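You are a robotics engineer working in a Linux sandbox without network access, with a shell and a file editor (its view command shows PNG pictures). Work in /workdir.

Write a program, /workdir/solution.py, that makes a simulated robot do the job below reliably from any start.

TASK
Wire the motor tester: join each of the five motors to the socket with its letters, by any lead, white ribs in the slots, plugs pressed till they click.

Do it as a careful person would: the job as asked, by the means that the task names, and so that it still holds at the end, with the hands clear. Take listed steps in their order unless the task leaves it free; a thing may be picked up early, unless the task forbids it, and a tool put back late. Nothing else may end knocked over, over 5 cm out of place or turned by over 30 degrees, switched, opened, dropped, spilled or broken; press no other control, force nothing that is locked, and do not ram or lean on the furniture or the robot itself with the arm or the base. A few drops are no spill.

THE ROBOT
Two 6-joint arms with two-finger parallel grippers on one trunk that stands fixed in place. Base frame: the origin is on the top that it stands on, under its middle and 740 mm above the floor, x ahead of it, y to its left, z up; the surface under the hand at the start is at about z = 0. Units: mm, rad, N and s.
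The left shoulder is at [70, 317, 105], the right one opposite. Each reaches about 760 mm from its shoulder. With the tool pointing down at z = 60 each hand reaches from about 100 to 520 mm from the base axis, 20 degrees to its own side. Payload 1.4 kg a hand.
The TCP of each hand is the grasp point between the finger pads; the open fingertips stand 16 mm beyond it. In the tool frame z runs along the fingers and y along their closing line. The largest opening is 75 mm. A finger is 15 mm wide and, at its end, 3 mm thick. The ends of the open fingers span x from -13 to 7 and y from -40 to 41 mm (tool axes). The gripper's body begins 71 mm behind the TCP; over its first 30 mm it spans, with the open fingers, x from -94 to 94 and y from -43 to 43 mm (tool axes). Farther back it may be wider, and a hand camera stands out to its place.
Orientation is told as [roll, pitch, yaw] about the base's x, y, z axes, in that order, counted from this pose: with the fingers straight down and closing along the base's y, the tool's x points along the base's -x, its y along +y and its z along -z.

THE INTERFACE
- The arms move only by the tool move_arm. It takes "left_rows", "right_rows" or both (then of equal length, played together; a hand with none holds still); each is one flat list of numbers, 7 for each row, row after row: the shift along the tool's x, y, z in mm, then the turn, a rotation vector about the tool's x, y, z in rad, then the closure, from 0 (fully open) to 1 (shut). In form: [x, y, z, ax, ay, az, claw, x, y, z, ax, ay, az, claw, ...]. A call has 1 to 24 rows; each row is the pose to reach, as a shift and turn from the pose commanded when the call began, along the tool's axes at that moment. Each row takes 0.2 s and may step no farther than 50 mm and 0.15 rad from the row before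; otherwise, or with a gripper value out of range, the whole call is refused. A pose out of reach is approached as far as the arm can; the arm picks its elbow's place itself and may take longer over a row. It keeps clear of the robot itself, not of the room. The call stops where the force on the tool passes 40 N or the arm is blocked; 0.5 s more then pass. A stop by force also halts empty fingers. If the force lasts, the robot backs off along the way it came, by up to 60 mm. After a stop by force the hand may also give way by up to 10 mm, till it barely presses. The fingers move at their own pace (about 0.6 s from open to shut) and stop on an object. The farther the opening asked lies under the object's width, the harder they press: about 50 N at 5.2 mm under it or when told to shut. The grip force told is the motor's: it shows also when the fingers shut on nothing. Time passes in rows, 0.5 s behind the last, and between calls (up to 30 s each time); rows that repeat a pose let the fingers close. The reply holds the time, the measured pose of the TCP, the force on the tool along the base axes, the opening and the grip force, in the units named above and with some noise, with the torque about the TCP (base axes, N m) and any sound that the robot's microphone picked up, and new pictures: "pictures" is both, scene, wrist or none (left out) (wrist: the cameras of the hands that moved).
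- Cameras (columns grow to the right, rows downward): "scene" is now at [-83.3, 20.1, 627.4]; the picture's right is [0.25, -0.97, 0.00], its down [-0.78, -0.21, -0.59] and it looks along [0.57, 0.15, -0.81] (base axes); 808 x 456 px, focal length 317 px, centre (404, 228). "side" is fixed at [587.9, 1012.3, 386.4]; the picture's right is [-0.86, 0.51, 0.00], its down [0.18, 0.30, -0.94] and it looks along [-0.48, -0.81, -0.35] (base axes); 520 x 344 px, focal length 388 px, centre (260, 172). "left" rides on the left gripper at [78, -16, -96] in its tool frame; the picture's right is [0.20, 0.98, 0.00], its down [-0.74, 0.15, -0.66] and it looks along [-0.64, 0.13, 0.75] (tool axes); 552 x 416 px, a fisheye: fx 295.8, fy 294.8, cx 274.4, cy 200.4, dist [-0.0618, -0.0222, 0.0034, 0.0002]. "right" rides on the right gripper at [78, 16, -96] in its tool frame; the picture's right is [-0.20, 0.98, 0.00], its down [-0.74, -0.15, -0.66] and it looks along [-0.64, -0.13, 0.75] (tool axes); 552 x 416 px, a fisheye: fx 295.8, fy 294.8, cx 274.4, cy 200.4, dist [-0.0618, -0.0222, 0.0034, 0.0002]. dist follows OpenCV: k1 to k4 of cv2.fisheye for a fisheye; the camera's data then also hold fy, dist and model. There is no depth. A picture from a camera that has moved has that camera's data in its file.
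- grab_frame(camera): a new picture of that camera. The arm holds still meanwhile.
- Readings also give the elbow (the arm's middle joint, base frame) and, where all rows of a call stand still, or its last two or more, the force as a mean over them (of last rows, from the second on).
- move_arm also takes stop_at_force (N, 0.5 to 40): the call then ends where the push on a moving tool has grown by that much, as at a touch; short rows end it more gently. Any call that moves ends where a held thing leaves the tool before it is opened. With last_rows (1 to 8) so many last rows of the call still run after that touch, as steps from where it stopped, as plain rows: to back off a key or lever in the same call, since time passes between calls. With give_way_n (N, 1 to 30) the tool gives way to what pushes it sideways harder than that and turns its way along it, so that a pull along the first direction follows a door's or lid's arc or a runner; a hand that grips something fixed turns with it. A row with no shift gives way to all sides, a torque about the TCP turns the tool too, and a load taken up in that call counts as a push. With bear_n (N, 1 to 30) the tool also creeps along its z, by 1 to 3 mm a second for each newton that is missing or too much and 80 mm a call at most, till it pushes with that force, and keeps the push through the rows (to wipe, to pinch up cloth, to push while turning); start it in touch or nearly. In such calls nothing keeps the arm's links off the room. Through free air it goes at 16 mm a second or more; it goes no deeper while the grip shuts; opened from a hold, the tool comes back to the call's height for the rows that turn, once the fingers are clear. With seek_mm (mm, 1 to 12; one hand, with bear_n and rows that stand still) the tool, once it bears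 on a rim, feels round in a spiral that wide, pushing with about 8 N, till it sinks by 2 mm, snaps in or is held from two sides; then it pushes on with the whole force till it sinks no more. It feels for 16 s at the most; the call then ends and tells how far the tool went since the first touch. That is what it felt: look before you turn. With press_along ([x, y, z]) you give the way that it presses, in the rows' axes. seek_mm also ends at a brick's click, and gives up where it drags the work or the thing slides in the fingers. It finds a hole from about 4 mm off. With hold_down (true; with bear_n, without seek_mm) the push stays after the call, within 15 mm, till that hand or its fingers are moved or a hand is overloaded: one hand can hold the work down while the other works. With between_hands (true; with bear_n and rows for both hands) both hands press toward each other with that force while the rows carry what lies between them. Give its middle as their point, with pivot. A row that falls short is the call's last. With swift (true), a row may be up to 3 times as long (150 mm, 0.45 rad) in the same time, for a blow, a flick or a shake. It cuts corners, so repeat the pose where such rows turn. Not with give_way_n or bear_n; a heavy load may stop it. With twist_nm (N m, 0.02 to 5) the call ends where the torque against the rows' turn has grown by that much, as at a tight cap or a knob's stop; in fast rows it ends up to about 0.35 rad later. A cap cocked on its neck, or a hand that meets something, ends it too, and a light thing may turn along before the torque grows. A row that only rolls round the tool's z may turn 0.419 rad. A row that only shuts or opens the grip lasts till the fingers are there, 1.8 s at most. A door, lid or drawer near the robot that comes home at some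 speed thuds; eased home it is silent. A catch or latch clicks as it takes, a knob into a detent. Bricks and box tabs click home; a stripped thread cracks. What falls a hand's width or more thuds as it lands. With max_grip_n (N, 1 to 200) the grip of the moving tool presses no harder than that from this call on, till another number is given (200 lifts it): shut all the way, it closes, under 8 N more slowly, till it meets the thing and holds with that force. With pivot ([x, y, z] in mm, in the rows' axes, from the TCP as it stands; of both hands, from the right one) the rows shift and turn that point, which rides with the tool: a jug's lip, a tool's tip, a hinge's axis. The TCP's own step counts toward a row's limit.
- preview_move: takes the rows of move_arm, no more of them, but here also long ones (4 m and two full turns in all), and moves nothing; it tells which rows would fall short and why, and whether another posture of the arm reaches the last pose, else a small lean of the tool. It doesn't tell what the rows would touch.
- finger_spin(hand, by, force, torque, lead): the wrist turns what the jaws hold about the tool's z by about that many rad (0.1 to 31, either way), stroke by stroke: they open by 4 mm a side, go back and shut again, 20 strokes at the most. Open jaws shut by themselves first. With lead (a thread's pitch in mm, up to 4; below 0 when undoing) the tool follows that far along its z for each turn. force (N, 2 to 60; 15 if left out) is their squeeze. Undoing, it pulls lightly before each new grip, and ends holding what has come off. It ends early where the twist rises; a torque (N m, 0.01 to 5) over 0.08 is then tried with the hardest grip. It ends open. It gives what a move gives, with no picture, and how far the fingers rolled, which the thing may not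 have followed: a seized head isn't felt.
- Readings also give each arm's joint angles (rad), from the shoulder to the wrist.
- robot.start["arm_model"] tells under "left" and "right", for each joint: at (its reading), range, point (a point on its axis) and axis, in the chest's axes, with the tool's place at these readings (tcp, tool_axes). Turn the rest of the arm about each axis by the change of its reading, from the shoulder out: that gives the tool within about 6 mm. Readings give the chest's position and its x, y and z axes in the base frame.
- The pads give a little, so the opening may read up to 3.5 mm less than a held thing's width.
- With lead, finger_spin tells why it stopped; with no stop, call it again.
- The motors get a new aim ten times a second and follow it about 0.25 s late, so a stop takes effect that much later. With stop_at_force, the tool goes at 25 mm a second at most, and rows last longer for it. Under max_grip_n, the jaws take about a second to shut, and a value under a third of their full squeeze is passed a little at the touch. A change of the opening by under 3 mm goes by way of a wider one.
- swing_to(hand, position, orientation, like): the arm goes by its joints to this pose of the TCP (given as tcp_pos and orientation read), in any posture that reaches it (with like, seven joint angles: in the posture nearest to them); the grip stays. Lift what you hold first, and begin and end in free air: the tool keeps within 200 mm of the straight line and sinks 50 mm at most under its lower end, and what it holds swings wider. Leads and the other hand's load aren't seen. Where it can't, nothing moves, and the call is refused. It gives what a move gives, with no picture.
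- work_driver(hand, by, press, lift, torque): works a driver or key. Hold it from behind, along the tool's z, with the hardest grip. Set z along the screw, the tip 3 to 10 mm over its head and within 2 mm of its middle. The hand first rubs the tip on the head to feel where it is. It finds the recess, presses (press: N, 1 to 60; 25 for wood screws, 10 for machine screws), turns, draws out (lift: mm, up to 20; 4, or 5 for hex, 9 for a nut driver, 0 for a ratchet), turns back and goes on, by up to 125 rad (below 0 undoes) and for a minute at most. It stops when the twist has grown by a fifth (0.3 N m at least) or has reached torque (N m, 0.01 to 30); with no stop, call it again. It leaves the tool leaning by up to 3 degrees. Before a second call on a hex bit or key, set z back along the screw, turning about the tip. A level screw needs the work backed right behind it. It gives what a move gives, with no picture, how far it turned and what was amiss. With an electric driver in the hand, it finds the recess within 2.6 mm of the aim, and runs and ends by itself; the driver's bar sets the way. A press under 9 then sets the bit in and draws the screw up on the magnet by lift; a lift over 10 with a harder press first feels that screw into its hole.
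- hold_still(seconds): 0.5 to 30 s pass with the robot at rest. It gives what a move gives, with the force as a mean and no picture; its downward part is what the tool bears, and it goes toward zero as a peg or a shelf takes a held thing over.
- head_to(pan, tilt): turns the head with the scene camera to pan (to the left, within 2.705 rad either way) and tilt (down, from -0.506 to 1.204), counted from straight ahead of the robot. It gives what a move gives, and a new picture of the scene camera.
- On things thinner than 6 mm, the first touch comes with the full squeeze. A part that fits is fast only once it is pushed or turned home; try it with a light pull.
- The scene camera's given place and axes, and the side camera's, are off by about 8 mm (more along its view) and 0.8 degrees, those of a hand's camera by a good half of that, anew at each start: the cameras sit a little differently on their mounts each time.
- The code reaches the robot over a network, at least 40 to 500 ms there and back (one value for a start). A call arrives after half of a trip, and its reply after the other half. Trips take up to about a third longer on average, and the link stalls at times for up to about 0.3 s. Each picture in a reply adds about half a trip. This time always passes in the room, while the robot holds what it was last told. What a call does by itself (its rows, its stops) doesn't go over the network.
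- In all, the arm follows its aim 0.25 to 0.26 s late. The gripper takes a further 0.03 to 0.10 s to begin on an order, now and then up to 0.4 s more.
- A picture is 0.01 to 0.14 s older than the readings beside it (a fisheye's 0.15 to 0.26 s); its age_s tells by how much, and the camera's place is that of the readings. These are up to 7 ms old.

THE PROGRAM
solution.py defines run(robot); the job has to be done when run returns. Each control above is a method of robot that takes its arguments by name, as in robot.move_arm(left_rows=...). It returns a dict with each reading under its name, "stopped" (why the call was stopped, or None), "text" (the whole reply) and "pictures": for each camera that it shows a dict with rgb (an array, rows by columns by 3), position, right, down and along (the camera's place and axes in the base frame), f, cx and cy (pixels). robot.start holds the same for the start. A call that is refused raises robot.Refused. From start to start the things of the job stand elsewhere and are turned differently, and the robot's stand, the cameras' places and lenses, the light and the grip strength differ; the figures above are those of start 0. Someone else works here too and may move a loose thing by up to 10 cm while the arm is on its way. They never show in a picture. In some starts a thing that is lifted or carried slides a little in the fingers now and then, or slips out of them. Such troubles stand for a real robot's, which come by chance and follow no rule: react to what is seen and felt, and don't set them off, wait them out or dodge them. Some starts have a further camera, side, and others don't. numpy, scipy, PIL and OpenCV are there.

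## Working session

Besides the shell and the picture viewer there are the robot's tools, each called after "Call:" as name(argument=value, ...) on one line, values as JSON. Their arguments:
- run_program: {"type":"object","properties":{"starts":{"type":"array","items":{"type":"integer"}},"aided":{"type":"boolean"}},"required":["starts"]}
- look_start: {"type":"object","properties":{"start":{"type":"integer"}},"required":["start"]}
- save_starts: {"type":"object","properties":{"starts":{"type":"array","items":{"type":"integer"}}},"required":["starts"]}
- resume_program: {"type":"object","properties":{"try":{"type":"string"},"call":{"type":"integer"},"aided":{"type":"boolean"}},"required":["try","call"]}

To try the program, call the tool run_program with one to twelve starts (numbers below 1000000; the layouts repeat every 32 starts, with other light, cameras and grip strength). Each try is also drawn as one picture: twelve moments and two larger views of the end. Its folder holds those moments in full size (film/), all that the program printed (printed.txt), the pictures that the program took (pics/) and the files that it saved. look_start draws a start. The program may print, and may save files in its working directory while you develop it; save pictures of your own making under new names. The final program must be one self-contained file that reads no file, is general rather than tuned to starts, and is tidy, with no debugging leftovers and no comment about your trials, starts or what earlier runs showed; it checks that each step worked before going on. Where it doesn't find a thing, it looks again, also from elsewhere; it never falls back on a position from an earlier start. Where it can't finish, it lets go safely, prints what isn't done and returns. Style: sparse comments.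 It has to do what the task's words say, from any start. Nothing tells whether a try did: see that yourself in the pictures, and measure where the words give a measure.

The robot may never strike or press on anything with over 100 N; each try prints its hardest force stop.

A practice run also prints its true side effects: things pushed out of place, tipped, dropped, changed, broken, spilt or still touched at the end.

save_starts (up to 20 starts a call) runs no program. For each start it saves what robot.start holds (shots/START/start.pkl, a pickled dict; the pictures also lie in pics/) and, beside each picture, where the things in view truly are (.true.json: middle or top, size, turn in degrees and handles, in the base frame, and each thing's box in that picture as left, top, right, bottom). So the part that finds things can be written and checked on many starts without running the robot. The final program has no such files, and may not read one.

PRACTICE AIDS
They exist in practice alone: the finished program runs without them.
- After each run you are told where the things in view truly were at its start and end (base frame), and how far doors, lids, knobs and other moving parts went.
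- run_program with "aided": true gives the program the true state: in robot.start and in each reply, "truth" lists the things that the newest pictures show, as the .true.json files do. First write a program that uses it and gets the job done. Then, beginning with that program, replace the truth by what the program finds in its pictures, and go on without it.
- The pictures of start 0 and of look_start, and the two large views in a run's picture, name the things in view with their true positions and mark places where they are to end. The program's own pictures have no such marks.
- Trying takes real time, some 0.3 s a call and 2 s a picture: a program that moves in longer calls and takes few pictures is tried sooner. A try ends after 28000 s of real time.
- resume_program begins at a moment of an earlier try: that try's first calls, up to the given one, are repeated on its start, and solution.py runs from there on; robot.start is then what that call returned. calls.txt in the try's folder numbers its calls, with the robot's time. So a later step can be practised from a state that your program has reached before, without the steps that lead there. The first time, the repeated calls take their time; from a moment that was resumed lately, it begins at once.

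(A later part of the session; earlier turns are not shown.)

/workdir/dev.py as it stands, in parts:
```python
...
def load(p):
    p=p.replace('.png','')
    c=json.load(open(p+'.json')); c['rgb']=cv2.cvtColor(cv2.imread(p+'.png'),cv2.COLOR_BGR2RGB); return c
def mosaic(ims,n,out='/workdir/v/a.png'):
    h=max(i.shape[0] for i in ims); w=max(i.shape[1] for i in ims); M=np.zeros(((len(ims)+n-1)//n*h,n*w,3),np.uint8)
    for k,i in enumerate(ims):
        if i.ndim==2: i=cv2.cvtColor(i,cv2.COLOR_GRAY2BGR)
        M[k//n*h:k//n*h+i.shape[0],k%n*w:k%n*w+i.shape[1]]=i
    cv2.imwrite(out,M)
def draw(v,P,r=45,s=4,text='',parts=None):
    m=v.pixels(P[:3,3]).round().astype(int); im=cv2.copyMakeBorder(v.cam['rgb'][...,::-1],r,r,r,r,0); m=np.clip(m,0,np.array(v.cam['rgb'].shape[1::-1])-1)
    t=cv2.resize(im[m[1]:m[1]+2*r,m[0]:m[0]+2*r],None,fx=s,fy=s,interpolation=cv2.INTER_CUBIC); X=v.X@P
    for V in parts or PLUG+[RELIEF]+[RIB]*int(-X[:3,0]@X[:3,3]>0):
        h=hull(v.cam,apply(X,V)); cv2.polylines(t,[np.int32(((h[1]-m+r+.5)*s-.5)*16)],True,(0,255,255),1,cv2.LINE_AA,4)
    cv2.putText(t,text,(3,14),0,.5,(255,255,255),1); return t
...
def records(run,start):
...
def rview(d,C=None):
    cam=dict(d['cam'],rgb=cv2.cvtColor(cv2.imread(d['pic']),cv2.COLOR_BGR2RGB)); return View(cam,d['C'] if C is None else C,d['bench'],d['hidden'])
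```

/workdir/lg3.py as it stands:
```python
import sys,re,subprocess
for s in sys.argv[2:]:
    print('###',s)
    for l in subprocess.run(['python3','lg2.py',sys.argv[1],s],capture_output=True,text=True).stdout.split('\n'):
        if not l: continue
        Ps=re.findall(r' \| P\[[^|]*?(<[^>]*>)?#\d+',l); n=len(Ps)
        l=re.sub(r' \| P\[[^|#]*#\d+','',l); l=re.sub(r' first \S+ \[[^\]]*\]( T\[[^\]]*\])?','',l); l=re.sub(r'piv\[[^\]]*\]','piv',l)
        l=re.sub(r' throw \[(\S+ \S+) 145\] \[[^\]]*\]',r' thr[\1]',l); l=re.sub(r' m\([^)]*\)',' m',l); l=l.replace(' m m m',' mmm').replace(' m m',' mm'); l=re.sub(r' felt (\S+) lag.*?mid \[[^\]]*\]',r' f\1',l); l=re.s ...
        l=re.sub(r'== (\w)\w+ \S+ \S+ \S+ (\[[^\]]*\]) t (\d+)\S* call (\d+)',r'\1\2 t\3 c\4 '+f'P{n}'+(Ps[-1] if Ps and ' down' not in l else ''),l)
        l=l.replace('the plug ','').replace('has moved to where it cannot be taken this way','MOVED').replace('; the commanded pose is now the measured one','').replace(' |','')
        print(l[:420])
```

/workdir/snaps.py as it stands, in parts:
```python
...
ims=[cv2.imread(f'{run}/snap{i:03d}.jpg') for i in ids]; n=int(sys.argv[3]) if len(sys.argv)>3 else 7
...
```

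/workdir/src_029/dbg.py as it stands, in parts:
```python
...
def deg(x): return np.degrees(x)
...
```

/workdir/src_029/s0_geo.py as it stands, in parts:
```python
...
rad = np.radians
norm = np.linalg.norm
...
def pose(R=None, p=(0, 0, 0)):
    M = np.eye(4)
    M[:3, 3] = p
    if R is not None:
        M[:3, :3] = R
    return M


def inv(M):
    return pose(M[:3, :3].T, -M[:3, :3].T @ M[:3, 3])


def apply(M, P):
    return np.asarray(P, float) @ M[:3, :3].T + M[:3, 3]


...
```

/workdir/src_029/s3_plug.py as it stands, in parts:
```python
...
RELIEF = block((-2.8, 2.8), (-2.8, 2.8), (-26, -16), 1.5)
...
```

View /workdir/runs/030_start2/film/08_652s.png

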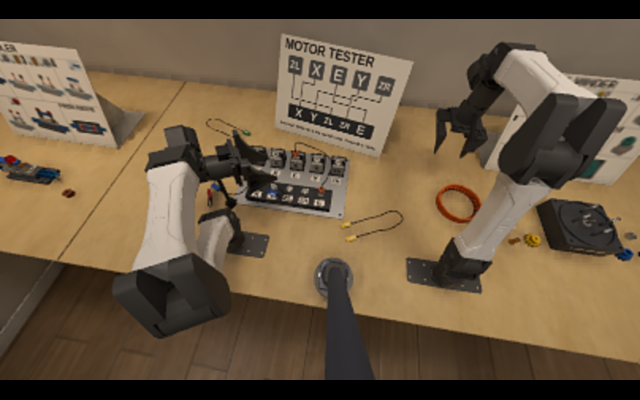

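```bash
cd /workdir && python3 lg3.py 030 14 5 22 | sed 's/; the comm[^!]*//g; s/ pivg-\?[0-9]*//g; s/(T[-0-9,]*)//g; s/ n\.[0-9]*//g' | cut -c1-260
```

```text
### 14
b[] t18 c6 P5 G0.0 s65r0 down[-2 -1 1]s65<2 230 6 y-18 t90> H11,17s65 F6 wall[-2 -1 2]0 t15> H-6,27s-1 F7 thr[-125 225] H-6,27s-1 f-1.9 m m l3.5 OK[0 0 -12] rise-1/0.71
b[m0] t97 c35 P1<-32 208 10 y-106 t89> G9.43 s-110r3 unusable !! lies badly
b[m0] t102 c36 P0 rise-0/0.84 POP H-1,19s-1 thr[-105 255] H0,19s3 f-.9 m m m l3.1 OK[-0 0 -11] rise1/0.83
b[m0] t144 c53 P3 G1.24 s100r1 down[-0 -0 1]s100<-26 250 8 y150 t87> H16,7s100r1 F6 wall[-2 -1 2]-90 t17> H-6,26s0r1 F7 short 63.25965725938658 None [-5.1 64.6 175.8] !! out of reach lay [-45.2 275.9 40.1] [.9 -.3 -.4]
b[m0] t217 c79 P3 G0.4 s65r1 down[-1 -0 0]s65<-41 284 11 y-160 t74> H13,13s65r1 F7 wall[-1 -1 2]-90 t11> H-3,21s-3r1 F7 short 242.3980262884791 None [-32.5 42.1 231.3] !! out of reach lay [-109.1 300.6 36.4] [.9 -0 -.4]
b[m0] t291 c102 P0 rise1/0.76 POP H2,22s-1 thr[-150 210] short 19.534163302846405 None [-128 232.5 196.6] !! out of reach lay [-104.5 222.7 37.5] [-.7 .6 -.4] short 32.40703778694715 None [-119.3 202.9 164.2] swing refused THUD short 182.2507105384521 None [-1
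b[] t322 c116 P8 G1.04 s90r3 down[1 0 0]s90<-142 242 8 y178 t90> H17,12s90r3 F4 wall[-3 -1 1]91 t22> H-8,27s11r3 F2 thr[-80 230] H-7,27s9r3 f-.7 m m l1.1 NO[0 0 -1] H-7,26s10r3 f-.4 m m l3.0 OK[-0 -1 -11] rise-0/0.65
b[m0] t427 c151 P3 G5.0 s-65r0 unusable down[-1 -2 0]s-65<-34 209 13 y-32 t88> H-14,14s-71 F6 !! is held the wrong way lay [-44.2 212.8 17.7] [.9 -.4 -.3]
b[m0] t475 c167 P3<-48 184 14 y41 t95> G6.53 s-100r0 unusable !! lies badly
b[m0] t501 c172 P0 rise-0/0.83 POP H-1,18s-2 thr[-125 225] H-1,18s-2 f.3 m m l2.9 OK[2 0 -11] rise1/0.80
b[m0] t549 c190 P3<-57 196 8 y4 t89> !! is out of reach
b[m0] t569 c194 P0 rise1/0.88 POP H-2,19s1 thr[-105 255] H-2,19s-2 f.5 m m m m l3.6 OK[0 1 -11] rise3/0.73
b[m0] t619 c213 P3 G6.02 s-100r1 unusable down[-2 1 0]s-90<-75 232 13 y16 t103> H-12,10s-88r1 F6 !! is held the wrong way lay [-107.7 239.5 17.9] [1 -.1 -0]
b[m0] t660 c228 P2 G1.4 s65r3 down[1 1 -0]s65<-121 185 8 y149 t90> !! the fingers closed to 4.2 mm
y[] t698 c240 P2 G0.42 s95r0 down[-0 -1 0]s95<-81 -273 6 y180 t90> H18,9s95 F6 wall[-0 2 -1]-180 t3> H-2,28s-5 F7 thr[-75 -225] H-2,28s-6 f-1.5 m m l2.5 OK[1 0 -13] rise2/0.71
y[m4] t762 c263 P1 G1.59 s90r3 down[0 -1 -1]s100<-2 -216 8 y-51 t90> H17,5s100r3 F6 wall[-0 0 2]-90 t23> H-4,24s7r3 F6 f3.8 m m m m l3.8 OK[-1 -2 -11] rise3/0.77
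y[m4 b4] t821 c286 P0 rise1/0.85 POP H-1,23s-1 f-2.4 m m l3.2 OK[0 1 -11] rise0/0.79
r[] t858 c302 P2 G0.88 s90r0 down[0 0 -0]s90<-206 241 6 y-28 t90> H16,11s90 F6 wall[-0 2 2]180 t6> H-4,28s-5 F6 thr[-75 -225] H-3,29s-1 f-4.3 m m l3.5 OK[1 2 -12] rise2/0.79
r[m4] t922 c324 P1<-10 -204 10 y-73 t90> G9.04 s-90r1 unusable !! lies badly
r[m4] t926 c325 P0 rise1/0.86 POP H1,19s0 thr[-85 -255] H1,19s0 f-1.3 m m l3.2 OK[2 1 -12] rise3/0.80
r[m4] t967 c341 P1<-20 -230 10 y-65 t90> !! is out of reach
r[m4] t971 c342 P0 rise3/0.87 POP H2,19s-1 thr[-70 -210] H2,19s2 f-1.3 m m l3.3 OK[2 1 -11] rise4/0.80
r[m4] t1014 c359 P0 END seated 4 t 1018.2
### 5
b[] t32 c9 P2 G0.0 s65r0 down[0 -1 2]s65<-24 229 6 y2 t90> H11,19s65 F7 wall[-0 -2 0]0 t16> H-6,29s1 F5 thr[-125 225] H-6,29s1 f-2.8 m m l3.5 OK[1 0 -11] rise0/0.82
b[m0] t95 c33 P3 G1.75 s90r1 down[-0 1 1]s100<-39 232 8 y-130 t90> H16,7s100r1 F7 wall[-1 -2 6]-90 t16> H-5,26s-2r1 F7 f1.4 m l3.8 OK[-1 2 -11] rise1/0.80
b[m0 b1] t156 c57 P0 rise2/0.88 POP H-2,19s-1 f-1.0 m m l3.9 OK[1 1 -11] rise-1/0.82
o[] t190 c71 P2 G0.35 s90r0 down[-1 -1 1]s90<13 -226 6 y-177 t90> H17,12s90 F9 wall[-0 2 -0]180 t7> H-2,29s-3 F7 thr[-125 -225] H-2,29s-4 f-.6 m m l3.9 OK[2 1 -11] rise1/0.77
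o[m4] t253 c94 P3 G1.6 s100r3 down[-1 0 0]s100<-36 -233 8 y-61 t90> H16,6s100r3 F3 wall[-0 0 0]-91 t30> H-2,25s12r3 F3 f5.9 m m l3.2 NO[-1 -7 -11] H-2,30s9r3 f-1.1 m m l4.2 NO[0 -5 -11] H-0,30s8r1 f-1.3 m l4.5 NO[-3 4 -11] H1,30s11r1 !! has turned in the finge
o[m4] t379 c141 P1 G2.45 s90r0 down[2 -0 1]s95<-38 -198 7 y-18 t83> H16,15s95 F7 short 26.08783473673437 stopped in row 9 (left hand): the held thing left the tool [63.1 -169.3 58.9] !! stopped in row 9 (left hand): the held thing left the tool
o[m4] t428 c159 P0 rise2/0.84 POP H7,18s9 m0.68#65 thr[-75 -255] H7,23s0 f6.4 m l3.4 OK[1 1 -11] rise-1/0.77
o[m4] t465 c173 P3<-65 -270 7 y43 t90> G5.71 s90r2 unusable !! lies badly
o[m4] t485 c177 P0 rise2/0.84 POP H-1,19s0 thr[-150 -210] H-1,20s1 f-.2 m m m l2.3 OK[0 0 -11] rise-0/0.81
o[m4] t533 c195 P3<-108 -229 6 y55 t89> G5.43 s90r2 unusable !! lies badly
o[m4] t552 c199 P0 rise2/0.85 POP H-0,20s1 thr[-80 -230] H0,21s2 f-.6 m m m l3.6 OK[1 0 -11] rise0/0.79
o[m4] t602 c218 P3<-97 -219 6 y33 t90> G5.77 s90r2 unusable !! lies badly
o[m4] t622 c222 P0 rise0/0.87 POP H2,21s1 thr[-125 -225] H1,20s-1 f.5 m m l3.7 OK[1 1 -11] rise-1/0.81
o[m4] t668 c241 P3 G5.66 s90r2 unusable down[-0 0 1]s90<-74 -226 7 y42 t93> stalled 18.5 !! the fingers closed to 18.5 mm
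o[m4] t714 c256 P3<-74 -227 6 y43 t90> G6.73 s90r2 unusable !! lies badly
o[m4] t738 c261 P0 rise1/0.86 POP H-1,20s0 thr[-95 -255] H-1,20s0 f-.1 m l3.5 OK[1 0 -11] rise-1/0.83
o[m4] t779 c276 P3 G6.57 s90r2 unusable down[0 -1 1]s90<-92 -234 7 y46 t93> stalled 17.8 !! the fingers closed to 17.8 mm
o[m4] t825 c291 P3<-92 -234 6 y43 t90> G7.74 s90r2 unusable !! lies badly
r[] t846 c295 P2 G0.54 s95r0 down[0 -2 1]s95<-125 240 6 y32 t90> H14,11s95 F7 wall[0 -2 2]0 t13> H-6,29s-1 F5 thr[-125 225] H-6,30s-2 f-2.0 m m m m l3.9 OK[0 0 -12] rise-1/0.82
r[m0] t920 c321 P3<-26 229 8 y-161 t90> G3.38 s100r1 !! lies badly
r[m0] t940 c326 P0 rise0/0.87 POP H-1,18s0 thr[-105 255] H-1,18s0 f-.3 m m m l3.4 OK[1 -0 -11] rise1/0.81
r[m0] t987 c344 P3<-30 251 8 y-136 t90> G2.63 s80r1 END seated 4 t 1003.6
### 22
b[] t19 c6 P2 G0.0 s65r0 down[0 0 3]s65<10 233 6 y8 t90> H13,19s65 F6 wall[-1 -2 3]0 t11> H-3,28s-1 F7 thr[-125 225] H-4,28s-1 f.5 m l3.2 OK[0 1 -11] rise1/0.71
b[m0] t88 c29 P1<-43 229 9 y-106 t90> G2.51 s100r1 !! MOVED
b[m0] t102 c33 P1<-43 229 9 y-106 t90> G3.42 s100r1 !! lies badly
b[m0] t107 c34 P0 rise1/0.82 POP H-2,20s2 thr[-105 255] H-0,19s1 f-2.1 m m l2.9 OK[-0 1 -12] rise0/0.73
b[m0] t152 c49 P3<-44 262 8 y-118 t90> G5.6 s-90r0 unusable !! lies badly
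b[m0] t174 c54 P0 rise0/0.81 POP H-1,19s0 thr[-150 210] H1,18s5 f-1.9 m m l3.2 OK[-0 1 -11] rise3/0.73
b[m0] t226 c72 P1<-55 208 10 y-99 t90> G3.45 s100r1 !! MOVED
b[m0] t240 c76 P1<-55 208 10 y-99 t90> G4.53 s100r1 !! MOVED
b[m0] t254 c80 P0 rise-0/0.80 POP !! the fingers stand 2.2 mm apart
b[] t270 c86 P3 G1.17 s50r0 down[1 -0 -2]s50<55 140 75 y-87 t3> H7,13s50 m0.68 F5#40 wall[-2 2 1]0 t11> H-1,18s-9 F5 thr[-80 230] H-1,18s-10 f-8.1 m m m l3.3 NO[3 1 -11] H4,11s-13 f.0 m m m l2.8 NO[4 2 -11] H4,11s-13 f.2 m m m m l1.5 NO[-1 -1 -2] H4,11s-13 f.0
b[] t436 c138 P8<-30 233 10 y68 t85> G3.18 s85r1 !! MOVED
b[] t481 c149 P8 G4.09 s90r1 down[-1 2 2]s90<10 226 10 y142 t92> H17,11s90r1 F6 THUD wall[1 -1 6]-90 t15> H-2,26s3r1 F6 thr[-125 225] H-2,26s6r1 f4.4 m m m l4.4 OK[-2 3 -12] rise0/0.70
b[m0] t580 c180 P3 G5.21 s-80r0 unusable#95 down[-0 1 2]s-80<-78 228 8 y166 t86> H-15,10s-80r3 m0.5 F8#96 !! is held the wrong way lay [-104.2 215.7 17.4] [.9 -.3 -.2]
y[] t632 c197 P2 G0.49 s100r0 down[-1 2 1]s100<-89 -234 6 y165 t90> H17,9s100 F6 wall[-0 2 1]-180 t9> H-3,29s1 F6 thr[-125 -225] H-4,30s-3 f-.9 m m m l4.2 OK[1 1 -12] rise1/0.66
y[m4] t709 c222 P1 G2.24 s100r3 down[-2 0 1]s100<-46 -227 8 y-25 t90> H15,8s100r3 F5 short 157.94750372732054 stopped in row 7 (left hand): the held thing left the tool [-24.5 -216 197.6] !! stopped in row 7 (left hand): the held thing left the tool
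y[m4] t739 c234 P1<-16 -237 10 y-70 t90> G7.03 s-110r1 unusable !! lies badly
y[m4] t744 c235 P0 rise1/0.82 POP H-2,19s-1 thr[-105 -255] H-1,18s-1 f-.0 m m m l2.8 OK[2 2 -11] rise6/0.78
y[m4] t794 c252 P3 G1.89 s100r3 down[1 -2 1]s100<-51 -242 8 y23 t87> H17,7s100r3 F4 wall[-0 2 2]-91 t20> H-0,26s6r3 F4 f.9 m m l.9 NO[-0 1 -1] H-1,27s5r3 f6.5 m m m l2.8 OK[-0 -2 -10] rise3/0.78
y[m4 b4] t900 c285 P0 rise2/0.83 POP H-2,20s0 f-.6 m l3.3 OK[1 0 -12] rise-1/0.75
r[] t937 c299 P2 G0.75 s100r0 down[-0 -0 1]s100<-216 157 6 y36 t90> H15,9s100 F6 wall[1 2 3]179 t13> H-4,29s-1 F7 thr[-125 -225] H-4,29s1 f.2 m m m l3.4 OK[1 1 -12] rise2/0.67
r[m4] t1018 c325 P0 END seated 4 t 1023.3
```

```bash
cd /workdir && sed -n 1,200p src/s3_plug.py | sed -n '/^PLUG\|^RIB\|^RELIEF\|^class Hold/,/^$/p' | head -30; sed -n '/^class Hold/,$p' src/s3_plug.py; grep -n "^SOLIDS" -A6 src/s2_board.py; awk '/^==.* t 253/,/turned in the/' runs/030_start5/log.txt | grep "held\|felt\|light\|pressed\|pivot\|wall" | sed 's/<\[ *5[45]\. -1[34][09][^>]*>//' | cut -c1-190
```

```text
PLUG = [block((-6.3, 6.3), (-8.05, 8.05), (-16, 6), 1.25), block((-4.1, 4.1), (-6.9, 6.9), (6, 16), 0.4),
        block((0, 5.7), (-1.6, 1.6), (6, 16))]
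RELIEF = block((-2.8, 2.8), (-2.8, 2.8), (-26, -16), 1.5)
RIB = np.array([[6.35, y, z] for y in (-1.83, 1.83) for z in (-14.75, 5.2)])

class Hold:
    """How a plug sits between the fingers: its middle, its swing about the closing line, and its roll in quarter turns."""
    HINGES = np.array([[2.5, 0.0, -15.3], [4.2, 0.0, -15.3]] * 2)
    SLIDE = np.array([2.0, 0.0, -2.5])

    def __init__(self, middle, swing, roll):
        self.middle, self.swing, self.roll = np.array(middle, float), swing, roll
        self.pose = pose(rot([0, swing, 0]) @ rot([0, 0, roll * np.pi / 2]), middle)
        self.nose = apply(self.pose, [0, 0, 16])
        self.tip = self.middle + rot([0, swing, 0]) @ [(5.7, 6.9, 4.1, 6.9)[roll], 0, 16]
        self.width = 12.6 if roll % 2 else 16.1

    @classmethod
    def by_tail(cls, swing, roll, depth=4.0):
        """The hold from which the plug turns upright into the middle of the pads."""
        side = np.clip(swing / rad(30), -1, 1)
        return cls([2 * max(side, 0) - 1, 0, depth] - rot([0, swing, 0]) @ (cls.HINGES[roll] * [side, 0, 1]), swing, roll)

    def nearby(self, slides=(0, -4, 4), swings=(0,)):
        """Holds into which this one may have slipped."""
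        return [Hold(self.swung(self.swing + s).middle + [d, 0, 0], self.swing + s, self.roll) for d in slides for s in swings]

    def at_range(self, eye, distance):
        """The hold that looks like this one from the eye, with the nose at this distance."""
        return Hold(self.middle - self.nose + eye + distance * unit(self.nose - eye), self.swing, self.roll)

    def swung(self, swing):
        """The hold after a push on the nose: the plug turns about its tail, and slides a little."""
        turn = swing - self.swing
        hinge = self.middle + rot([0, self.swing, 0]) @ self.HINGES[self.roll]
        return Hold(hinge + rot([0, turn, 0]) @ (self.middle - hinge) + min(turn, 0) * self.SLIDE, swing, self.roll)


def fit_hold(view, colour, guesses):
    """The best hold near any of these, from a view in the tool's frame, and how well it matches.

    A plug that lies across the line of sight hardly shows its swing, so there the guess counts for more.
    """
    fits = []
    for g in guesses:
        stiffness = [0.05, 1.5, 2.0, 80 if g.swing > rad(35) else 8, 10, 10]

        def place(x):
            R = rot([0, g.swing + x[3], 0]) @ rot([x[4], 0, 0]) @ rot([0, 0, g.roll * np.pi / 2 + x[5]])
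            return pose(R, (g.middle - 12 * g.pose[:3, 2]) * [1, 0, 1] + x[:3] + 12 * R[:, 2])
        x, match = fit_plug([view], colour, place, np.zeros(6), lambda x: x * stiffness)
        swing = g.swing + x[3]
        fits.append((Hold(apply(place(x), [0, 0, 16]) - rot([0, swing, 0]) @ [0, 0, 16], swing, g.roll), match))
    return max(fits, key=lambda f: f[1] - 0.25 * abs(f[0].swing - guesses[0].swing))


21:SOLIDS = np.array([[(-115, -180, -9), (122, 180, 6)], [(-101, -132.5, 0), (-34, 132.5, 30)]]
22-                  + [[(42, y - 22, 0), (85, y + 22, 52)] for y in range(-140, 141, 70)]
23-                  + [[(85, y - 6, 24), (106, y + 6, 36)] for y in range(-140, 141, 70)]
24-                  + [[p - (6.8, 9.3, 11), p + (6.8, 9.3, 0)] for p in SOCKETS.values()], float)
25-
26-
27-def support(P, margin=0.0):
  held [16.3 -0.5  6.4] 100 3 0.91 w 12.2 3.2 <[ -37. -231.   44.] y-16 t90>  T[17. -0.  9.]
  pivot 0 [  63.  -190.    31.7] [0. 1. 0.] goal 2 [-24.  24.] expect [-6.6 -0.5 24.7] 2
  wall 0 [-0.5  0.4  0.4] [ 0.4  0.5 -0. ] <[  62. -174.   30.] y-91 t30> 
  held [-2.5 -0.3 24.6] 12 3 0.81 w 12.2 2.9 <[  64. -178.   57.] y-92 t40>  T[-6.  0. 31.]
  held [-1.4 -0.4 24.6] 13 3 0.87 w 11.3 34.0 <[ -56. -104.   63.] y-92 t17>  T[-6. -0. 30.]
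  held [-2.7  0.  25.4] 13 3 0.86 w 11.3 34.6 <[ -49. -104.   58.] y-92 t15>  T[-6. -0. 29.]
  felt 5.9 lag [-0.1  0.6  8.7] nose [ 1.  -4.1 -0.6] mid [ 6.7 -4.  15.4] <[ -49. -104.   58.] y-92 t15> 
  held [-5.1 -0.1 30.1] 10 3 0.85 w 11.3 34.2 <[-56. -99.  61.] y-92 t15>  T[-6.  0. 29.]
  held [-4.3 -0.1 29.9] 7 3 0.83 w 11.3 33.9 <[ -55. -101.   61.] y-92 t18>  T[-6. -0. 30.]
  light 3.2 [1.2, -1.2, 6.1]
  pressed False [ -0.7  -7.2 -11.1] [1.7, -0.9, 20.3] <[ -54. -106.   51.] y-93 t33> 
  held [-2.5  0.4 29.5] 9 3 0.82 w 11.3 33.9 <[ -53. -103.   77.] y-91 t26>  T[-4. -0. 29.]
  held [-2.2  0.7 31.4] 5 3 0.79 w 11.3 34.1 <[ -49. -100.   58.] y-91 t25>  T[-4.  0. 29.]
  felt -1.1 lag [0.3 0.1 4.1] nose [ 0.3  1.  -0.6] mid [ 6.   2.2 15.4] <[ -49. -100.   58.] y-91 t25> 
  held [-1.  -0.1 29.7] 5 3 0.78 w 11.3 34.2 <[ -56. -102.   60.] y-91 t29>  T[-4.  0. 29.]
  held [-1.1 -0.2 30.4] 8 3 0.8 w 11.3 34.3 <[ -54. -103.   61.] y-91 t29>  T[-4.  0. 30.]
  light 4.2 [0.8, -0.4, 4.7]
  pressed False [  0.1  -4.8 -10.8] [-1.6, -1.0, 17.2] <[ -54. -105.   51.] y-93 t38> 
  held [-0.3  0.1 30.3] 8 1 0.71 w 11.3 33.9 <[-55. -99.  73.] y88 t37>  T[-2. -0. 29.]
  held [-0.6  0.  30.6] 9 1 0.71 w 11.3 34.5 <[-49. -99.  58.] y87 t37>  T[-1.  0. 28.]
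  felt -1.3 lag [ 0.4 -1.   4.3] nose [ 0.  -2.6 -0.6] mid [ 5.9 -1.3 15.3] <[-49. -99.  58.] y87 t37> 
  held [-0.3 -0.3 30.1] 11 1 0.74 w 11.3 34.9 <[-55. -97.  63.] y87 t37>  T[-1.  0. 28.]
  light 4.5 [0.6, -0.1, 4.7]
  pressed False [ -3.3   4.2 -10.6] [0.5, 1.4, 20.7] <[-56. -95.  52.] y85 t42> 
  held [ 0.8 -0.5 29.5] 11 1 0.73 w 11.3 34.5 <[-54. -96.  75.] y86 t41>  T[-0. -1. 28.]
  held [ 0.1 -0.4 30.6] 14 1 0.73 w 11.3 34.2 <[-50. -97.  57.] y86 t42>  T[-1.  0. 28.]
```

```bash
cd /workdir && cat snaps.py; awk '/^==.* t 253/,/turned in the/' runs/030_start5/log.txt | grep -A1 "held" | grep snap | awk '{printf "5:%s ",$2}'; echo; python3 - <<'EOF'
from dev import *
R=records('030',5); ims=[]
for d in R:
    if 270<d['clock']<375 and d['text'].startswith('held'):
        v=rview(d); a=draw(v,d['P'],r=36,s=3,text=str(d['n'])); b=draw(v,pose(None,d['P'][:3,3]),r=36,s=3,parts=[RELIEF*.01]) ; ims.append(np.vstack([a,(255*(b/255.)**.7).astype(np.uint8)]))
mosaic(ims[1:13:2],6)
EOF
```

```text
import sys,glob,cv2,numpy as np
run=glob.glob(f'runs/{sys.argv[1]}*')[0]; ids=[]
for p in sys.argv[2].split(','):
    a=p.split('-'); ids+=list(range(int(a[0]),int(a[-1])+1))
ims=[cv2.imread(f'{run}/snap{i:03d}.jpg') for i in ids]; n=int(sys.argv[3]) if len(sys.argv)>3 else 7
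h,w=ims[0].shape[:2]; M=np.zeros(((len(ims)+n-1)//n*h,n*w,3),np.uint8)
for k,i in enumerate(ims): M[k//n*h:k//n*h+h,k%n*w:k%n*w+w]=i
cv2.imwrite('v/a.png',M)
5:45 5:46 5:47 5:48 5:49 5:50 5:51 5:52 5:53 5:54 5:55 5:56 5:57 5:58 5:59 
```

View /workdir/v/a.png

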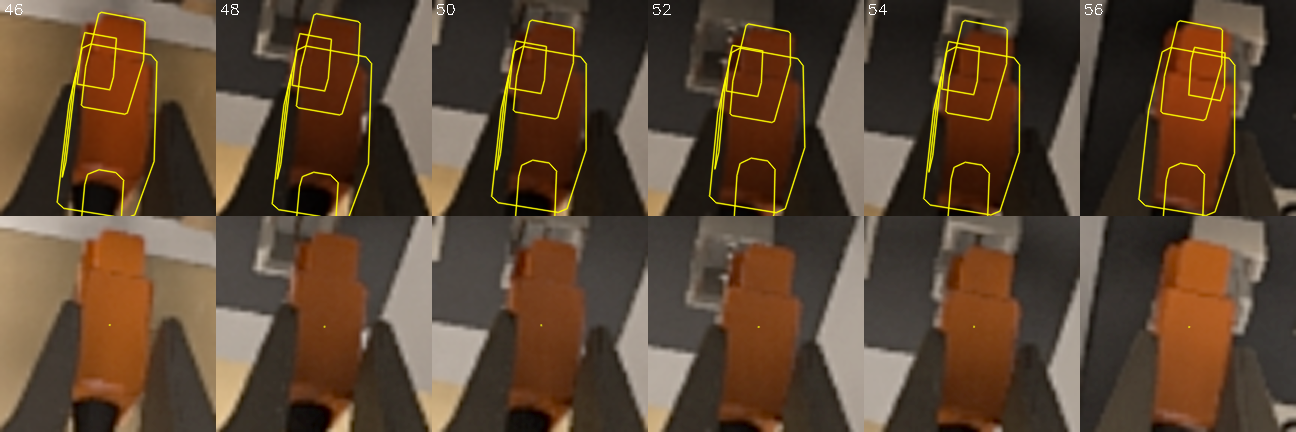

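```bash
cd /workdir && sed -n '1,/^class Hold/p' src/s3_plug.py
```

```text
# ---------------------------------------------------------------- plugs and fingers
PLUG = [block((-6.3, 6.3), (-8.05, 8.05), (-16, 6), 1.25), block((-4.1, 4.1), (-6.9, 6.9), (6, 16), 0.4),
        block((0, 5.7), (-1.6, 1.6), (6, 16))]
RELIEF = block((-2.8, 2.8), (-2.8, 2.8), (-26, -16), 1.5)
RIB = np.array([[6.35, y, z] for y in (-1.83, 1.83) for z in (-14.75, 5.2)])

def finger(width, side, sections=((16, -4.6, 2.76), (-2, -20.8, 5.9))):
    return np.array([[x, side * (width / 2 + y), z] for z, back, thick in sections for x in (6.55, back) for y in (0.1, thick)])

def finger_hulls(cam, X, width, sides=(-1, 1)):
    return [hull(cam, apply(X, finger(width, side, sections))) for side in sides
            for sections in (((16, -4.6, 2.76), (-2, -20.8, 5.9)), ((-2, -20.8, 5.9), (-55, -55, 26)))]

def fit_fingers(cam, rgb, X, width, bench):
    """Pose of the tool in the camera's frame from the outlines of the fingertips, and the share of them found."""
    image = rgb.astype(np.float32)
    dark = np.clip((0.5 - image[..., 0] / bench[0]) / 0.15 + 0.5, 0, 1).astype(np.float32)
    def edge_points(X, side):
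        P, N = outline(cam, X, [finger(width, side)], step=1.5)
        return P[P[:, 2] > -1.9], N[P[:, 2] > -1.9]
    shifts = np.stack(np.meshgrid(np.arange(-28, 29.0), np.arange(-28, 29.0)), -1).reshape(-1, 1, 2)
    tips, seen = np.array([[6.5, side * (width / 2 + 1), 14] for side in (-1, 1)]), []
    for side, tip in zip((-1, 1), tips):
        P, N = edge_points(X, side)
        U = project(cam, apply(X, P))
        score = (sample(dark, U - 1.5 * N + shifts) - sample(dark, U + 2 * N + shifts)).mean(1)
        seen.append(project(cam, apply(X, tip)) + shifts[score.argmax(), 0])
    place = lambda x: pose(rot(x[3:]), np.zeros(3)) @ X @ pose(p=x[:3])
    prior = lambda x: x * [0.05, 0.05, 0.05, 60, 60, 60]
    x = gauss_newton(lambda x: np.r_[(project(cam, apply(place(x), tips)) - seen).ravel(), prior(x) * 3], np.zeros(6), 0, 1)[0]
    for reach in (4, 2, 2):
        P, N = (np.concatenate(v) for v in zip(*[edge_points(place(x), side) for side in (-1, 1)]))
        U = project(cam, apply(place(x), P))
        at, strength = find_edges(image, dark, U, N, reach)
        k = strength > 0.5
        E = (U + at[:, None] * N)[k]
        x, r, _ = gauss_newton(lambda x: np.r_[((project(cam, apply(place(x), P[k])) - E) * N[k]).sum(1), prior(x)], x, k.sum(), 0.5)
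    return place(x), (np.abs(r[:-6]) < 0.6).sum() / len(P)


class View:
    """A picture with the pose of its camera and the outlines of what hides part of it."""

    def __init__(self, cam, C, bench, hidden=()):
        self.cam, self.C, self.X, self.bench, self.hidden = cam, C, inv(C), bench, hidden
        self.image, self.likes = cam['rgb'].astype(np.float32), {}

    def like(self, colour):
        if colour not in self.likes:
            self.likes[colour] = likeness(self.image, colour, self.bench).astype(np.float32)
        return self.likes[colour]

    def pixels(self, P):
        return project(self.cam, apply(self.X, P))

    def shows(self, p):
        """Whether the point is well within the picture and not behind a finger."""
        u = self.pixels(p)
        return norm(u - [self.cam['cx'], self.cam['cy']]) < 260 and 20 < u[1] < 290 and all(outside(h, u) > 10 for h in self.hidden)

    def patches(self, colour):
        """Where patches of this colour and of about a plug's size are, if they lie on something; the likeliest first."""
        mask = cv2.morphologyEx(np.uint8(self.like(colour) > 0.5), cv2.MORPH_OPEN, np.ones((3, 3), np.uint8))
        mask = cv2.morphologyEx(mask, cv2.MORPH_CLOSE, np.ones((9, 9), np.uint8))
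        _, _, stats, centres = cv2.connectedComponentsWithStats(mask)
        found = []
        for area, centre in zip(stats[1:, cv2.CC_STAT_AREA], centres[1:]):
            eye, d = self.C[:3, 3], self.C[:3, :3] @ ray(self.cam, centre)
            if area < 25 or d[2] > -0.3:
                continue
            line = eye + np.arange(60.0, 700, 2)[:, None] * d
            p = line[np.argmax(line[:, 2] < support(line) + 8)]
            size = area * (norm(p - eye) / self.cam['f']) ** 2
            if 80 < size < 1500:
                found.append((abs(np.log(size / 480)), p))
        return [p for _, p in sorted(found, key=lambda f: f[0])]

    def plug_edges(self, colour, P, reach):
        """Points on the plug's outline and its rib's, their normals, the pixels found for them, and which way they grow."""
        X, like, found = self.X @ P, self.like(colour), []
        facing = -X[:3, 0] @ X[:3, 3] > 0.3 * norm(X[:3, 3])
        for parts, inside, grow in [(PLUG, like, 1)] + [([RIB], 1 - like, 0)] * int(facing):
            points, N = outline(self.cam, X, parts, self.hidden)
            if len(points):
                U = project(self.cam, apply(X, points))
                at, strength = find_edges(self.image, inside, U, N, reach if grow else min(reach, 3))
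                found.append(np.c_[points, N, U + at[:, None] * N, np.full(len(at), grow)][strength > 0.35])
        return np.concatenate(found + [np.zeros((0, 8))])

    def plug_match(self, colour, P):
        """0..1: how well the picture shows a plug of this colour with the pose P."""
        X, S = self.X @ P, 3
        U = project(self.cam, apply(X, np.concatenate(PLUG + [RELIEF])))
        low, high = np.maximum(U.min(0) - 6, 0).astype(int), np.minimum(U.max(0) + 7, self.image.shape[1::-1]).astype(int)
        if (high - low).min() < 8:
            return 0.0

        def mask(outlines):
            m = np.zeros(((high - low) * S)[::-1], np.uint8)
            for U in outlines:
                cv2.fillConvexPoly(m, np.int32(((U - low + 0.5) * S - 0.5) * 16), 255, shift=4)
            return cv2.resize(m, tuple(high - low), interpolation=cv2.INTER_AREA) / 255.0
        body, rib, relief = (mask(hull(self.cam, apply(X, V))[1] for V in parts) for parts in (PLUG, [RIB], [RELIEF]))
        rib *= -X[:3, 0] @ apply(X, RIB[0]) > 0
        if X[:3, 2] @ apply(X, [0, 0, -16]) > 0:
            body *= 1 - relief
        relief *= 1 - body
        shown = 1 - mask(h[1] for h in self.hidden)
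        box = slice(low[1], high[1]), slice(low[0], high[0])
        like, want = self.like(colour)[box] * shown, body * (1 - rib) * shown
        near = cv2.dilate(np.uint8(body > 0.5), np.ones((9, 9), np.uint8))
        light = self.image[box].max(-1) / self.bench[0]
        cable = (light < 0.4) & (like < 0.5)
        weight = (near + 2 * cv2.dilate(rib, np.ones((3, 3)))) * np.minimum(np.clip(light / 0.08 - 1, 0.2, 1), 1 - 0.5 * cable)
        overlap = (np.minimum(like, want) * weight).sum() / ((np.maximum(like, want) * weight).sum() + 20)
        return overlap * (0.85 + 0.15 * (((light < 0.42) * relief * shown).sum() + 2) / ((relief * shown).sum() + 4))

    def rib_evidence(self, colour, P):
        """Above 0 if the white rib shows where the pose P has it, below 0 if it should and doesn't."""
        X = self.X @ P
        facing = -X[:3, 0] @ unit(apply(X, [6.3, 0, -5]))
        U = project(self.cam, apply(X, [[[6.3, y, z] for z in np.linspace(-13, 3, 9)] for y in (0, -4.6, 4.6)]))
        shown = np.all([outside(h, U[0]) > 1 for h in self.hidden] + [np.ones(9, bool)], 0)
        if facing < 0.15 or shown.sum() < 4:
            return 0.0
        I = sample(self.image, U)[:, shown]
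        pale = I.min(-1) / (I.max(-1) + 4)
        brighter = I[0].min(-1) > I[1:].min((0, 2)) + 4
        return min(1, (facing - 0.15) / 0.25) * (np.mean(np.clip((pale[0] - pale[1:].min(0)) / 0.25, 0, 1) * brighter) - 0.5)


def fit_plug(views, colour, place, x, prior, reaches=(6, 3, 2, 2)):
    """Fit x so that a plug with the pose place(x) lies on its edges in the views. Gives x and how well it matches.

    The first view counts as exact; the others may be off by a pixel or two.
    """
    n = len(x)
    x = np.r_[x, np.zeros(2 * len(views) - 1)]

    def poses(x):
        P = place(x[:n])
        return [P] + [shifted(P, v.C[:3, :2] @ d) for v, d in zip(views[1:], x[n + 1:].reshape(-1, 2))]
    for reach in reaches:
        edges = [v.plug_edges(colour, P, reach) for v, P in zip(views, poses(x))]
        count = sum(len(e) for e in edges)
        if count < 10:
            return x[:n], 0.0

        def residual(x):
            gaps = [((v.pixels(apply(P, e[:, :3])) - e[:, 5:7]) * e[:, 3:5]).sum(1) + x[n] * e[:, 7]
                    for v, P, e in zip(views, poses(x), edges)]
            return np.concatenate(gaps + [prior(x[:n]), x[n:n + 1] * 3, x[n + 1:] * 1.5])
        x = gauss_newton(residual, x, count, 0.25 * reach, 2)[0]
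    return x[:n], np.mean([v.plug_match(colour, P) + 0.15 * v.rib_evidence(colour, P) for v, P in zip(views, poses(x))])


SKIN = np.concatenate([V[:8] + t * (V[8:] - V[:8]) for V in PLUG[:2] for t in (0, 0.33, 0.67, 1)])


def height_over_support(P):
    points = apply(P, SKIN)
    return (points[:, 2] - support(points, 2)).min()


def slid(view, P, height):
    """The pose P moved along the line of sight to this height."""
    d = P[:3, 3] - view.C[:3, 3]
    return shifted(P, d * (height - P[2, 3]) / d[2])


def refit_plug(views, colour, P, stiffness=(0.02, 0.02, 0.02, 2, 2, 2), contact=0.6, reaches=(6, 3, 2, 2), afloat=0.0):
    """The best pose near P. Pictures tell distance poorly, so the plug is drawn toward what it would lie on."""
    floor = support(apply(P, SKIN), 2) + afloat

    def prior(x):
        gap = (apply(P @ twist(x), SKIN)[:, 2] - floor).min()
        return np.r_[x * stiffness, contact * 8 * np.tanh(gap / 8) if gap > 0 else contact * gap]
    x, match = fit_plug(views, colour, lambda x: P @ twist(x), np.zeros(6), prior, reaches)
    P = P @ twist(x)
    return P, match - 0.4 * max(0, P[2, 2] - 0.25)


def rolled(P, angle):
    return P @ pose(rot([0, 0, angle]))


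def guess_plug(view, colour, p):
    """A few poses, with different axes, that suit the patch at p."""
    guesses = [pose(rot([0, 0, yaw]) @ rot([0, dip, 0]) @ axes(UP, [1, 0, 0]) @ rot([0, 0, roll]), p)
               for yaw in rad(np.arange(0, 360, 20)) for dip in rad([0, 30, 60]) for roll in rad([0, 90])]
    guesses = [slid(view, P, P[2, 3] - np.clip(height_over_support(P), -14, 9)) for P in guesses]
    guesses.sort(key=lambda P: -view.plug_match(colour, P))
    guesses = guesses[:6] + [P @ pose(rot([np.pi, 0, 0])) for P in guesses[:2]]
    fits = sorted((refit_plug([view], colour, P, reaches=(6, 3, 2)) for P in guesses), key=lambda f: -f[1])
    return distinct_axes(fits)


def distinct_axes(fits):
    kept = []
    for P, match in fits:
        if match > fits[0][1] - 0.12 and all(P[:3, 2] @ Q[:3, 2] < np.cos(rad(18)) for Q in kept):
            kept.append(P)
    return kept[:3]


def identify_plug(views, colour, guesses):
    """Poses near these, with any roll, and how well each matches the views; the best first."""
    fits = [refit_plug(views, colour, P, reaches=(7, 4, 2)) for P in guesses] if len(views) > 1 else [(P, 0) for P in guesses]
    fits = sorted(fits, key=lambda f: -f[1])[:2]
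    fits = [refit_plug(views, colour, rolled(P, roll), reaches=(4, 2, 2))
            for k, (P, _) in enumerate(fits) for roll in rad(np.arange(0, 360, 90 if k else 45))]
    return sorted(fits, key=lambda f: -f[1])


def plain_to_see(views, colour, fits):
    """Whether the best of these fits has its rib in sight and no rival."""
    P, match = fits[0]
    rival = max([m for Q, m in fits if norm(rotvec(P[:3, :3].T @ Q[:3, :3])) > rad(40)], default=0)
    return match > max(0.7, rival + 0.04) and max(v.rib_evidence(colour, P) for v in views) > 0.2


class Hold:
```

```bash
cd /workdir && sed -n '/^def outline/,/^$/p;/^def find_edges/,/^$/p;/^def outside/,/^$/p;/^def block/,/^$/p' src/s0_geo.py src/s1_vis.py; cat > t42.py <<'EOF'
from dev import *
import os
def held_set():
    if os.path.exists('held030.pkl'): return pickle.load(open('held030.pkl','rb'))
    out=[]
    for run,starts in (('030',[2,10,0,6,14,3,5,22]),):
        for s in starts:
            prev=None
            for d in records(run,s):
                if not d['text'].startswith('held') or not d['truth']: continue
                P=d['P']; z=P[:3,2]; sw=np.arctan2(z[0],z[2]); roll=int(round(np.arctan2(P[1,0],P[1,1])/(np.pi/2)))%4
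                G=d['tool']; c,yaw,tilt=min(d['truth'],key=lambda t:norm(t[0]-apply(G,P[:3,3])))
                m=apply(inv(G),c)
                if abs(sw)>rad(40) or norm(m-P[:3,3])>12 or abs(G[2,1])>.08: continue
                lean=np.arctan2(G[2,0],-G[2,2])   # + : tool x points up
                cands=[k*rad(tilt)-lean for k in (1,-1)]
                out.append(dict(d,start=s,roll=roll,sw=sw,cands=cands,m=m,tilt=tilt))
    pickle.dump(out,open('held030.pkl','wb')); return out
if __name__=='__main__':
    S=held_set(); print(len(S))
    for par in (0,1):
        E=np.array([deg(d['sw']-min(d['cands'],key=lambda c:abs(c-d['sw']))) for d in S if d['roll']%2==par]); print(par,len(E),E.mean(),E.std(),np.percentile(E,[2,10,50,90,98]))
    for d in S:
        if d['roll']%2 and d['tilt']>9: print(d['start'],d['n'],d['roll'],round(deg(d['sw'])),deg(np.array(d['cands'])).round(),end=' | ')
EOF
python3 t42.py
```

```text
def outside(h, U):
    """Signed distance in pixels from a convex outline."""
    return (U @ h[2].T - (h[1] * h[2]).sum(1)).max(-1)

def outline(cam, X, parts, hidden=(), step=2.0):
    """Points (part's frame) on the joint outline of convex parts, and their outward normals in the picture."""
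    hulls = [hull(cam, apply(X, V)) for V in parts]
    points, normals = [np.zeros((0, 3))], [np.zeros((0, 2))]
    for k, (V, (i, _, n, length)) in enumerate(zip(parts, hulls)):
        for a, b, nn, l in zip(V[i], V[np.roll(i, -1)], n, length):
            if l < 3:
                continue
            m = max(1, int((l - 2) / step))
            t = (1 + (l - 2) * (np.arange(m) + 0.5) / m) / l
            P = a + t[:, None] * (b - a)
            U = project(cam, apply(X, P))
            keep = np.ones(m, bool)
            for j, h in enumerate(hulls):
                if j != k:
                    keep &= outside(h, U + nn * 1.5) > 0.8
            for h in hidden:
                keep &= outside(h, U - nn) > 0.5
            points.append(P[keep])
            normals.append(np.tile(nn, (keep.sum(), 1)))
    return np.concatenate(points), np.concatenate(normals)

def find_edges(image, like, U, N, reach):
    """Offsets along N at which `like` falls off, refined on the colours; and the strength of each."""
    t = np.arange(-reach - 2, reach + 2.01, 0.5)
    L = sample(like, U[:, None] + t[:, None] * N[:, None])
    S = np.cumsum(np.pad(L, ((0, 0), (1, 0))), 1)
    k = np.arange(4, len(t) - 4)
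    fall = ((S[:, k] - S[:, k - 4]) - (S[:, k + 5] - S[:, k + 1])) / 4
    best = np.argmax(fall - 0.15 * (t[k] / reach) ** 2, 1)
    at, strength = t[k][best], fall[np.arange(len(U)), best]
    s = np.arange(-2, 2.01, 0.5)
    for _ in range(2):
        I = sample(image, U[:, None] + (at[:, None] + s)[..., None] * N[:, None])
        inner, outer = I[:, :2].mean(1), I[:, -2:].mean(1)
        d = inner - outer
        mix = ((I - outer[:, None]) * d[:, None]).sum(-1) / ((d * d).sum(-1)[:, None] + 1)
        at = at + np.clip(np.clip(mix[:, 1:-1], -0.1, 1.1).sum(1) * 0.5 - 1.75, -0.7, 0.7)
    return at, strength

def block(x, y, z, bevel=0.0):
    P = [[a, b, c] for c in z for a, b in
         [(x[0] + bevel, y[0]), (x[1] - bevel, y[0]), (x[1], y[0] + bevel), (x[1], y[1] - bevel),
          (x[1] - bevel, y[1]), (x[0] + bevel, y[1]), (x[0], y[1] - bevel), (x[0], y[0] + bevel)]]
    return np.array(P, float)

560
0 413 -0.9090326443231196 2.3776852676451505 [-5.  -3.6 -1.6  2.4  3.7]
1 147 -2.672680507420035 9.307240465990015 [-31.7 -11.1  -2.9   5.9  14.6]
2 17 1 -2 [  0. -26.] | 2 79 3 10 [ 15. -17.] | 10 17 1 6 [ 10. -38.] | 10 45 3 14 [ 27. -47.] | 10 46 3 17 [28. -0.] | 10 47 3 18 [27.  7.] | 10 48 3 16 [28.  8.] | 10 49 3 15 [27.  5.] | 10 50 3 12 [25.  5.] | 10 51 3 12 [26. -2.] | 10 52 3 12 [25. -3.] | 10 53 3 11 [26. -0.] | 10 54 3 13 [24. -2.] | 10 55 3 19 [23.  3.] | 10 87 1 12 [ 16. -46.] | 10 121 1 6 [ 13. -39.] | 0 15 1 2 [  7. -23.] | 0 83 3 12 [ 23. -43.] | 0 84 3 16 [24. -0.] | 0 112 1 6 [ 11. -31.] | 0 116 1 3 [12. -8.] | 6 41 1 3 [  6. -28.] | 6 75 3 19 [ 38. -64.] | 6 76 3 22 [39. -1.] | 6 77 3 31 [39.  5.] | 6 78 3 32 [39.  9.] | 6 79 3 32 [39. 11.] | 6 80 3 32 [40. 10.] | 6 81 3 32 [39.  9.] | 6 86 3 -1 [ 11. -23.] | 6 87 3 5 [ 12. -14.] | 14 29 1 0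 [  4. -30.] | 14 36 1 -3 [ -0. -22.] | 14 50 3 11 [ 13. -31.] | 14 115 3 7 [  9. -31.] | 3 17 1 -2 [  2. -22.] | 3 55 3 2 [  9. -31.] | 3 143 1 -8 [ -4. -32.] | 3 150 1 -25 [  0. -24.] | 5 17 1 -2 [  3. -29.] | 5 46 3 12 [ 27. -53.] | 5 47 3 13 [28. -6.] | 5 48 3 13 [28. -2.] | 5 49 3 10 [27. -3.] | 5 50 3 7 [28. -8.] | 5 51 3 9 [ 33. -19.] | 5 52 3 5 [ 35. -15.] | 5 53 3 5 [ 34. -24.] | 5 54 3 8 [ 34. -24.] | 5 55 1 8 [ 41. -33.] | 5 56 1 9 [ 41. -33.] | 5 57 1 11 [ 41. -33.] | 5 58 1 11 [ 46. -36.] | 5 59 1 14 [ 46. -38.] | 22 84 1 3 [  8. -26.] | 22 128 3 6 [ 16. -36.] | 22 129 3 9 [17. -3.] | 22 134 3 10 [17. -7.] | 
```

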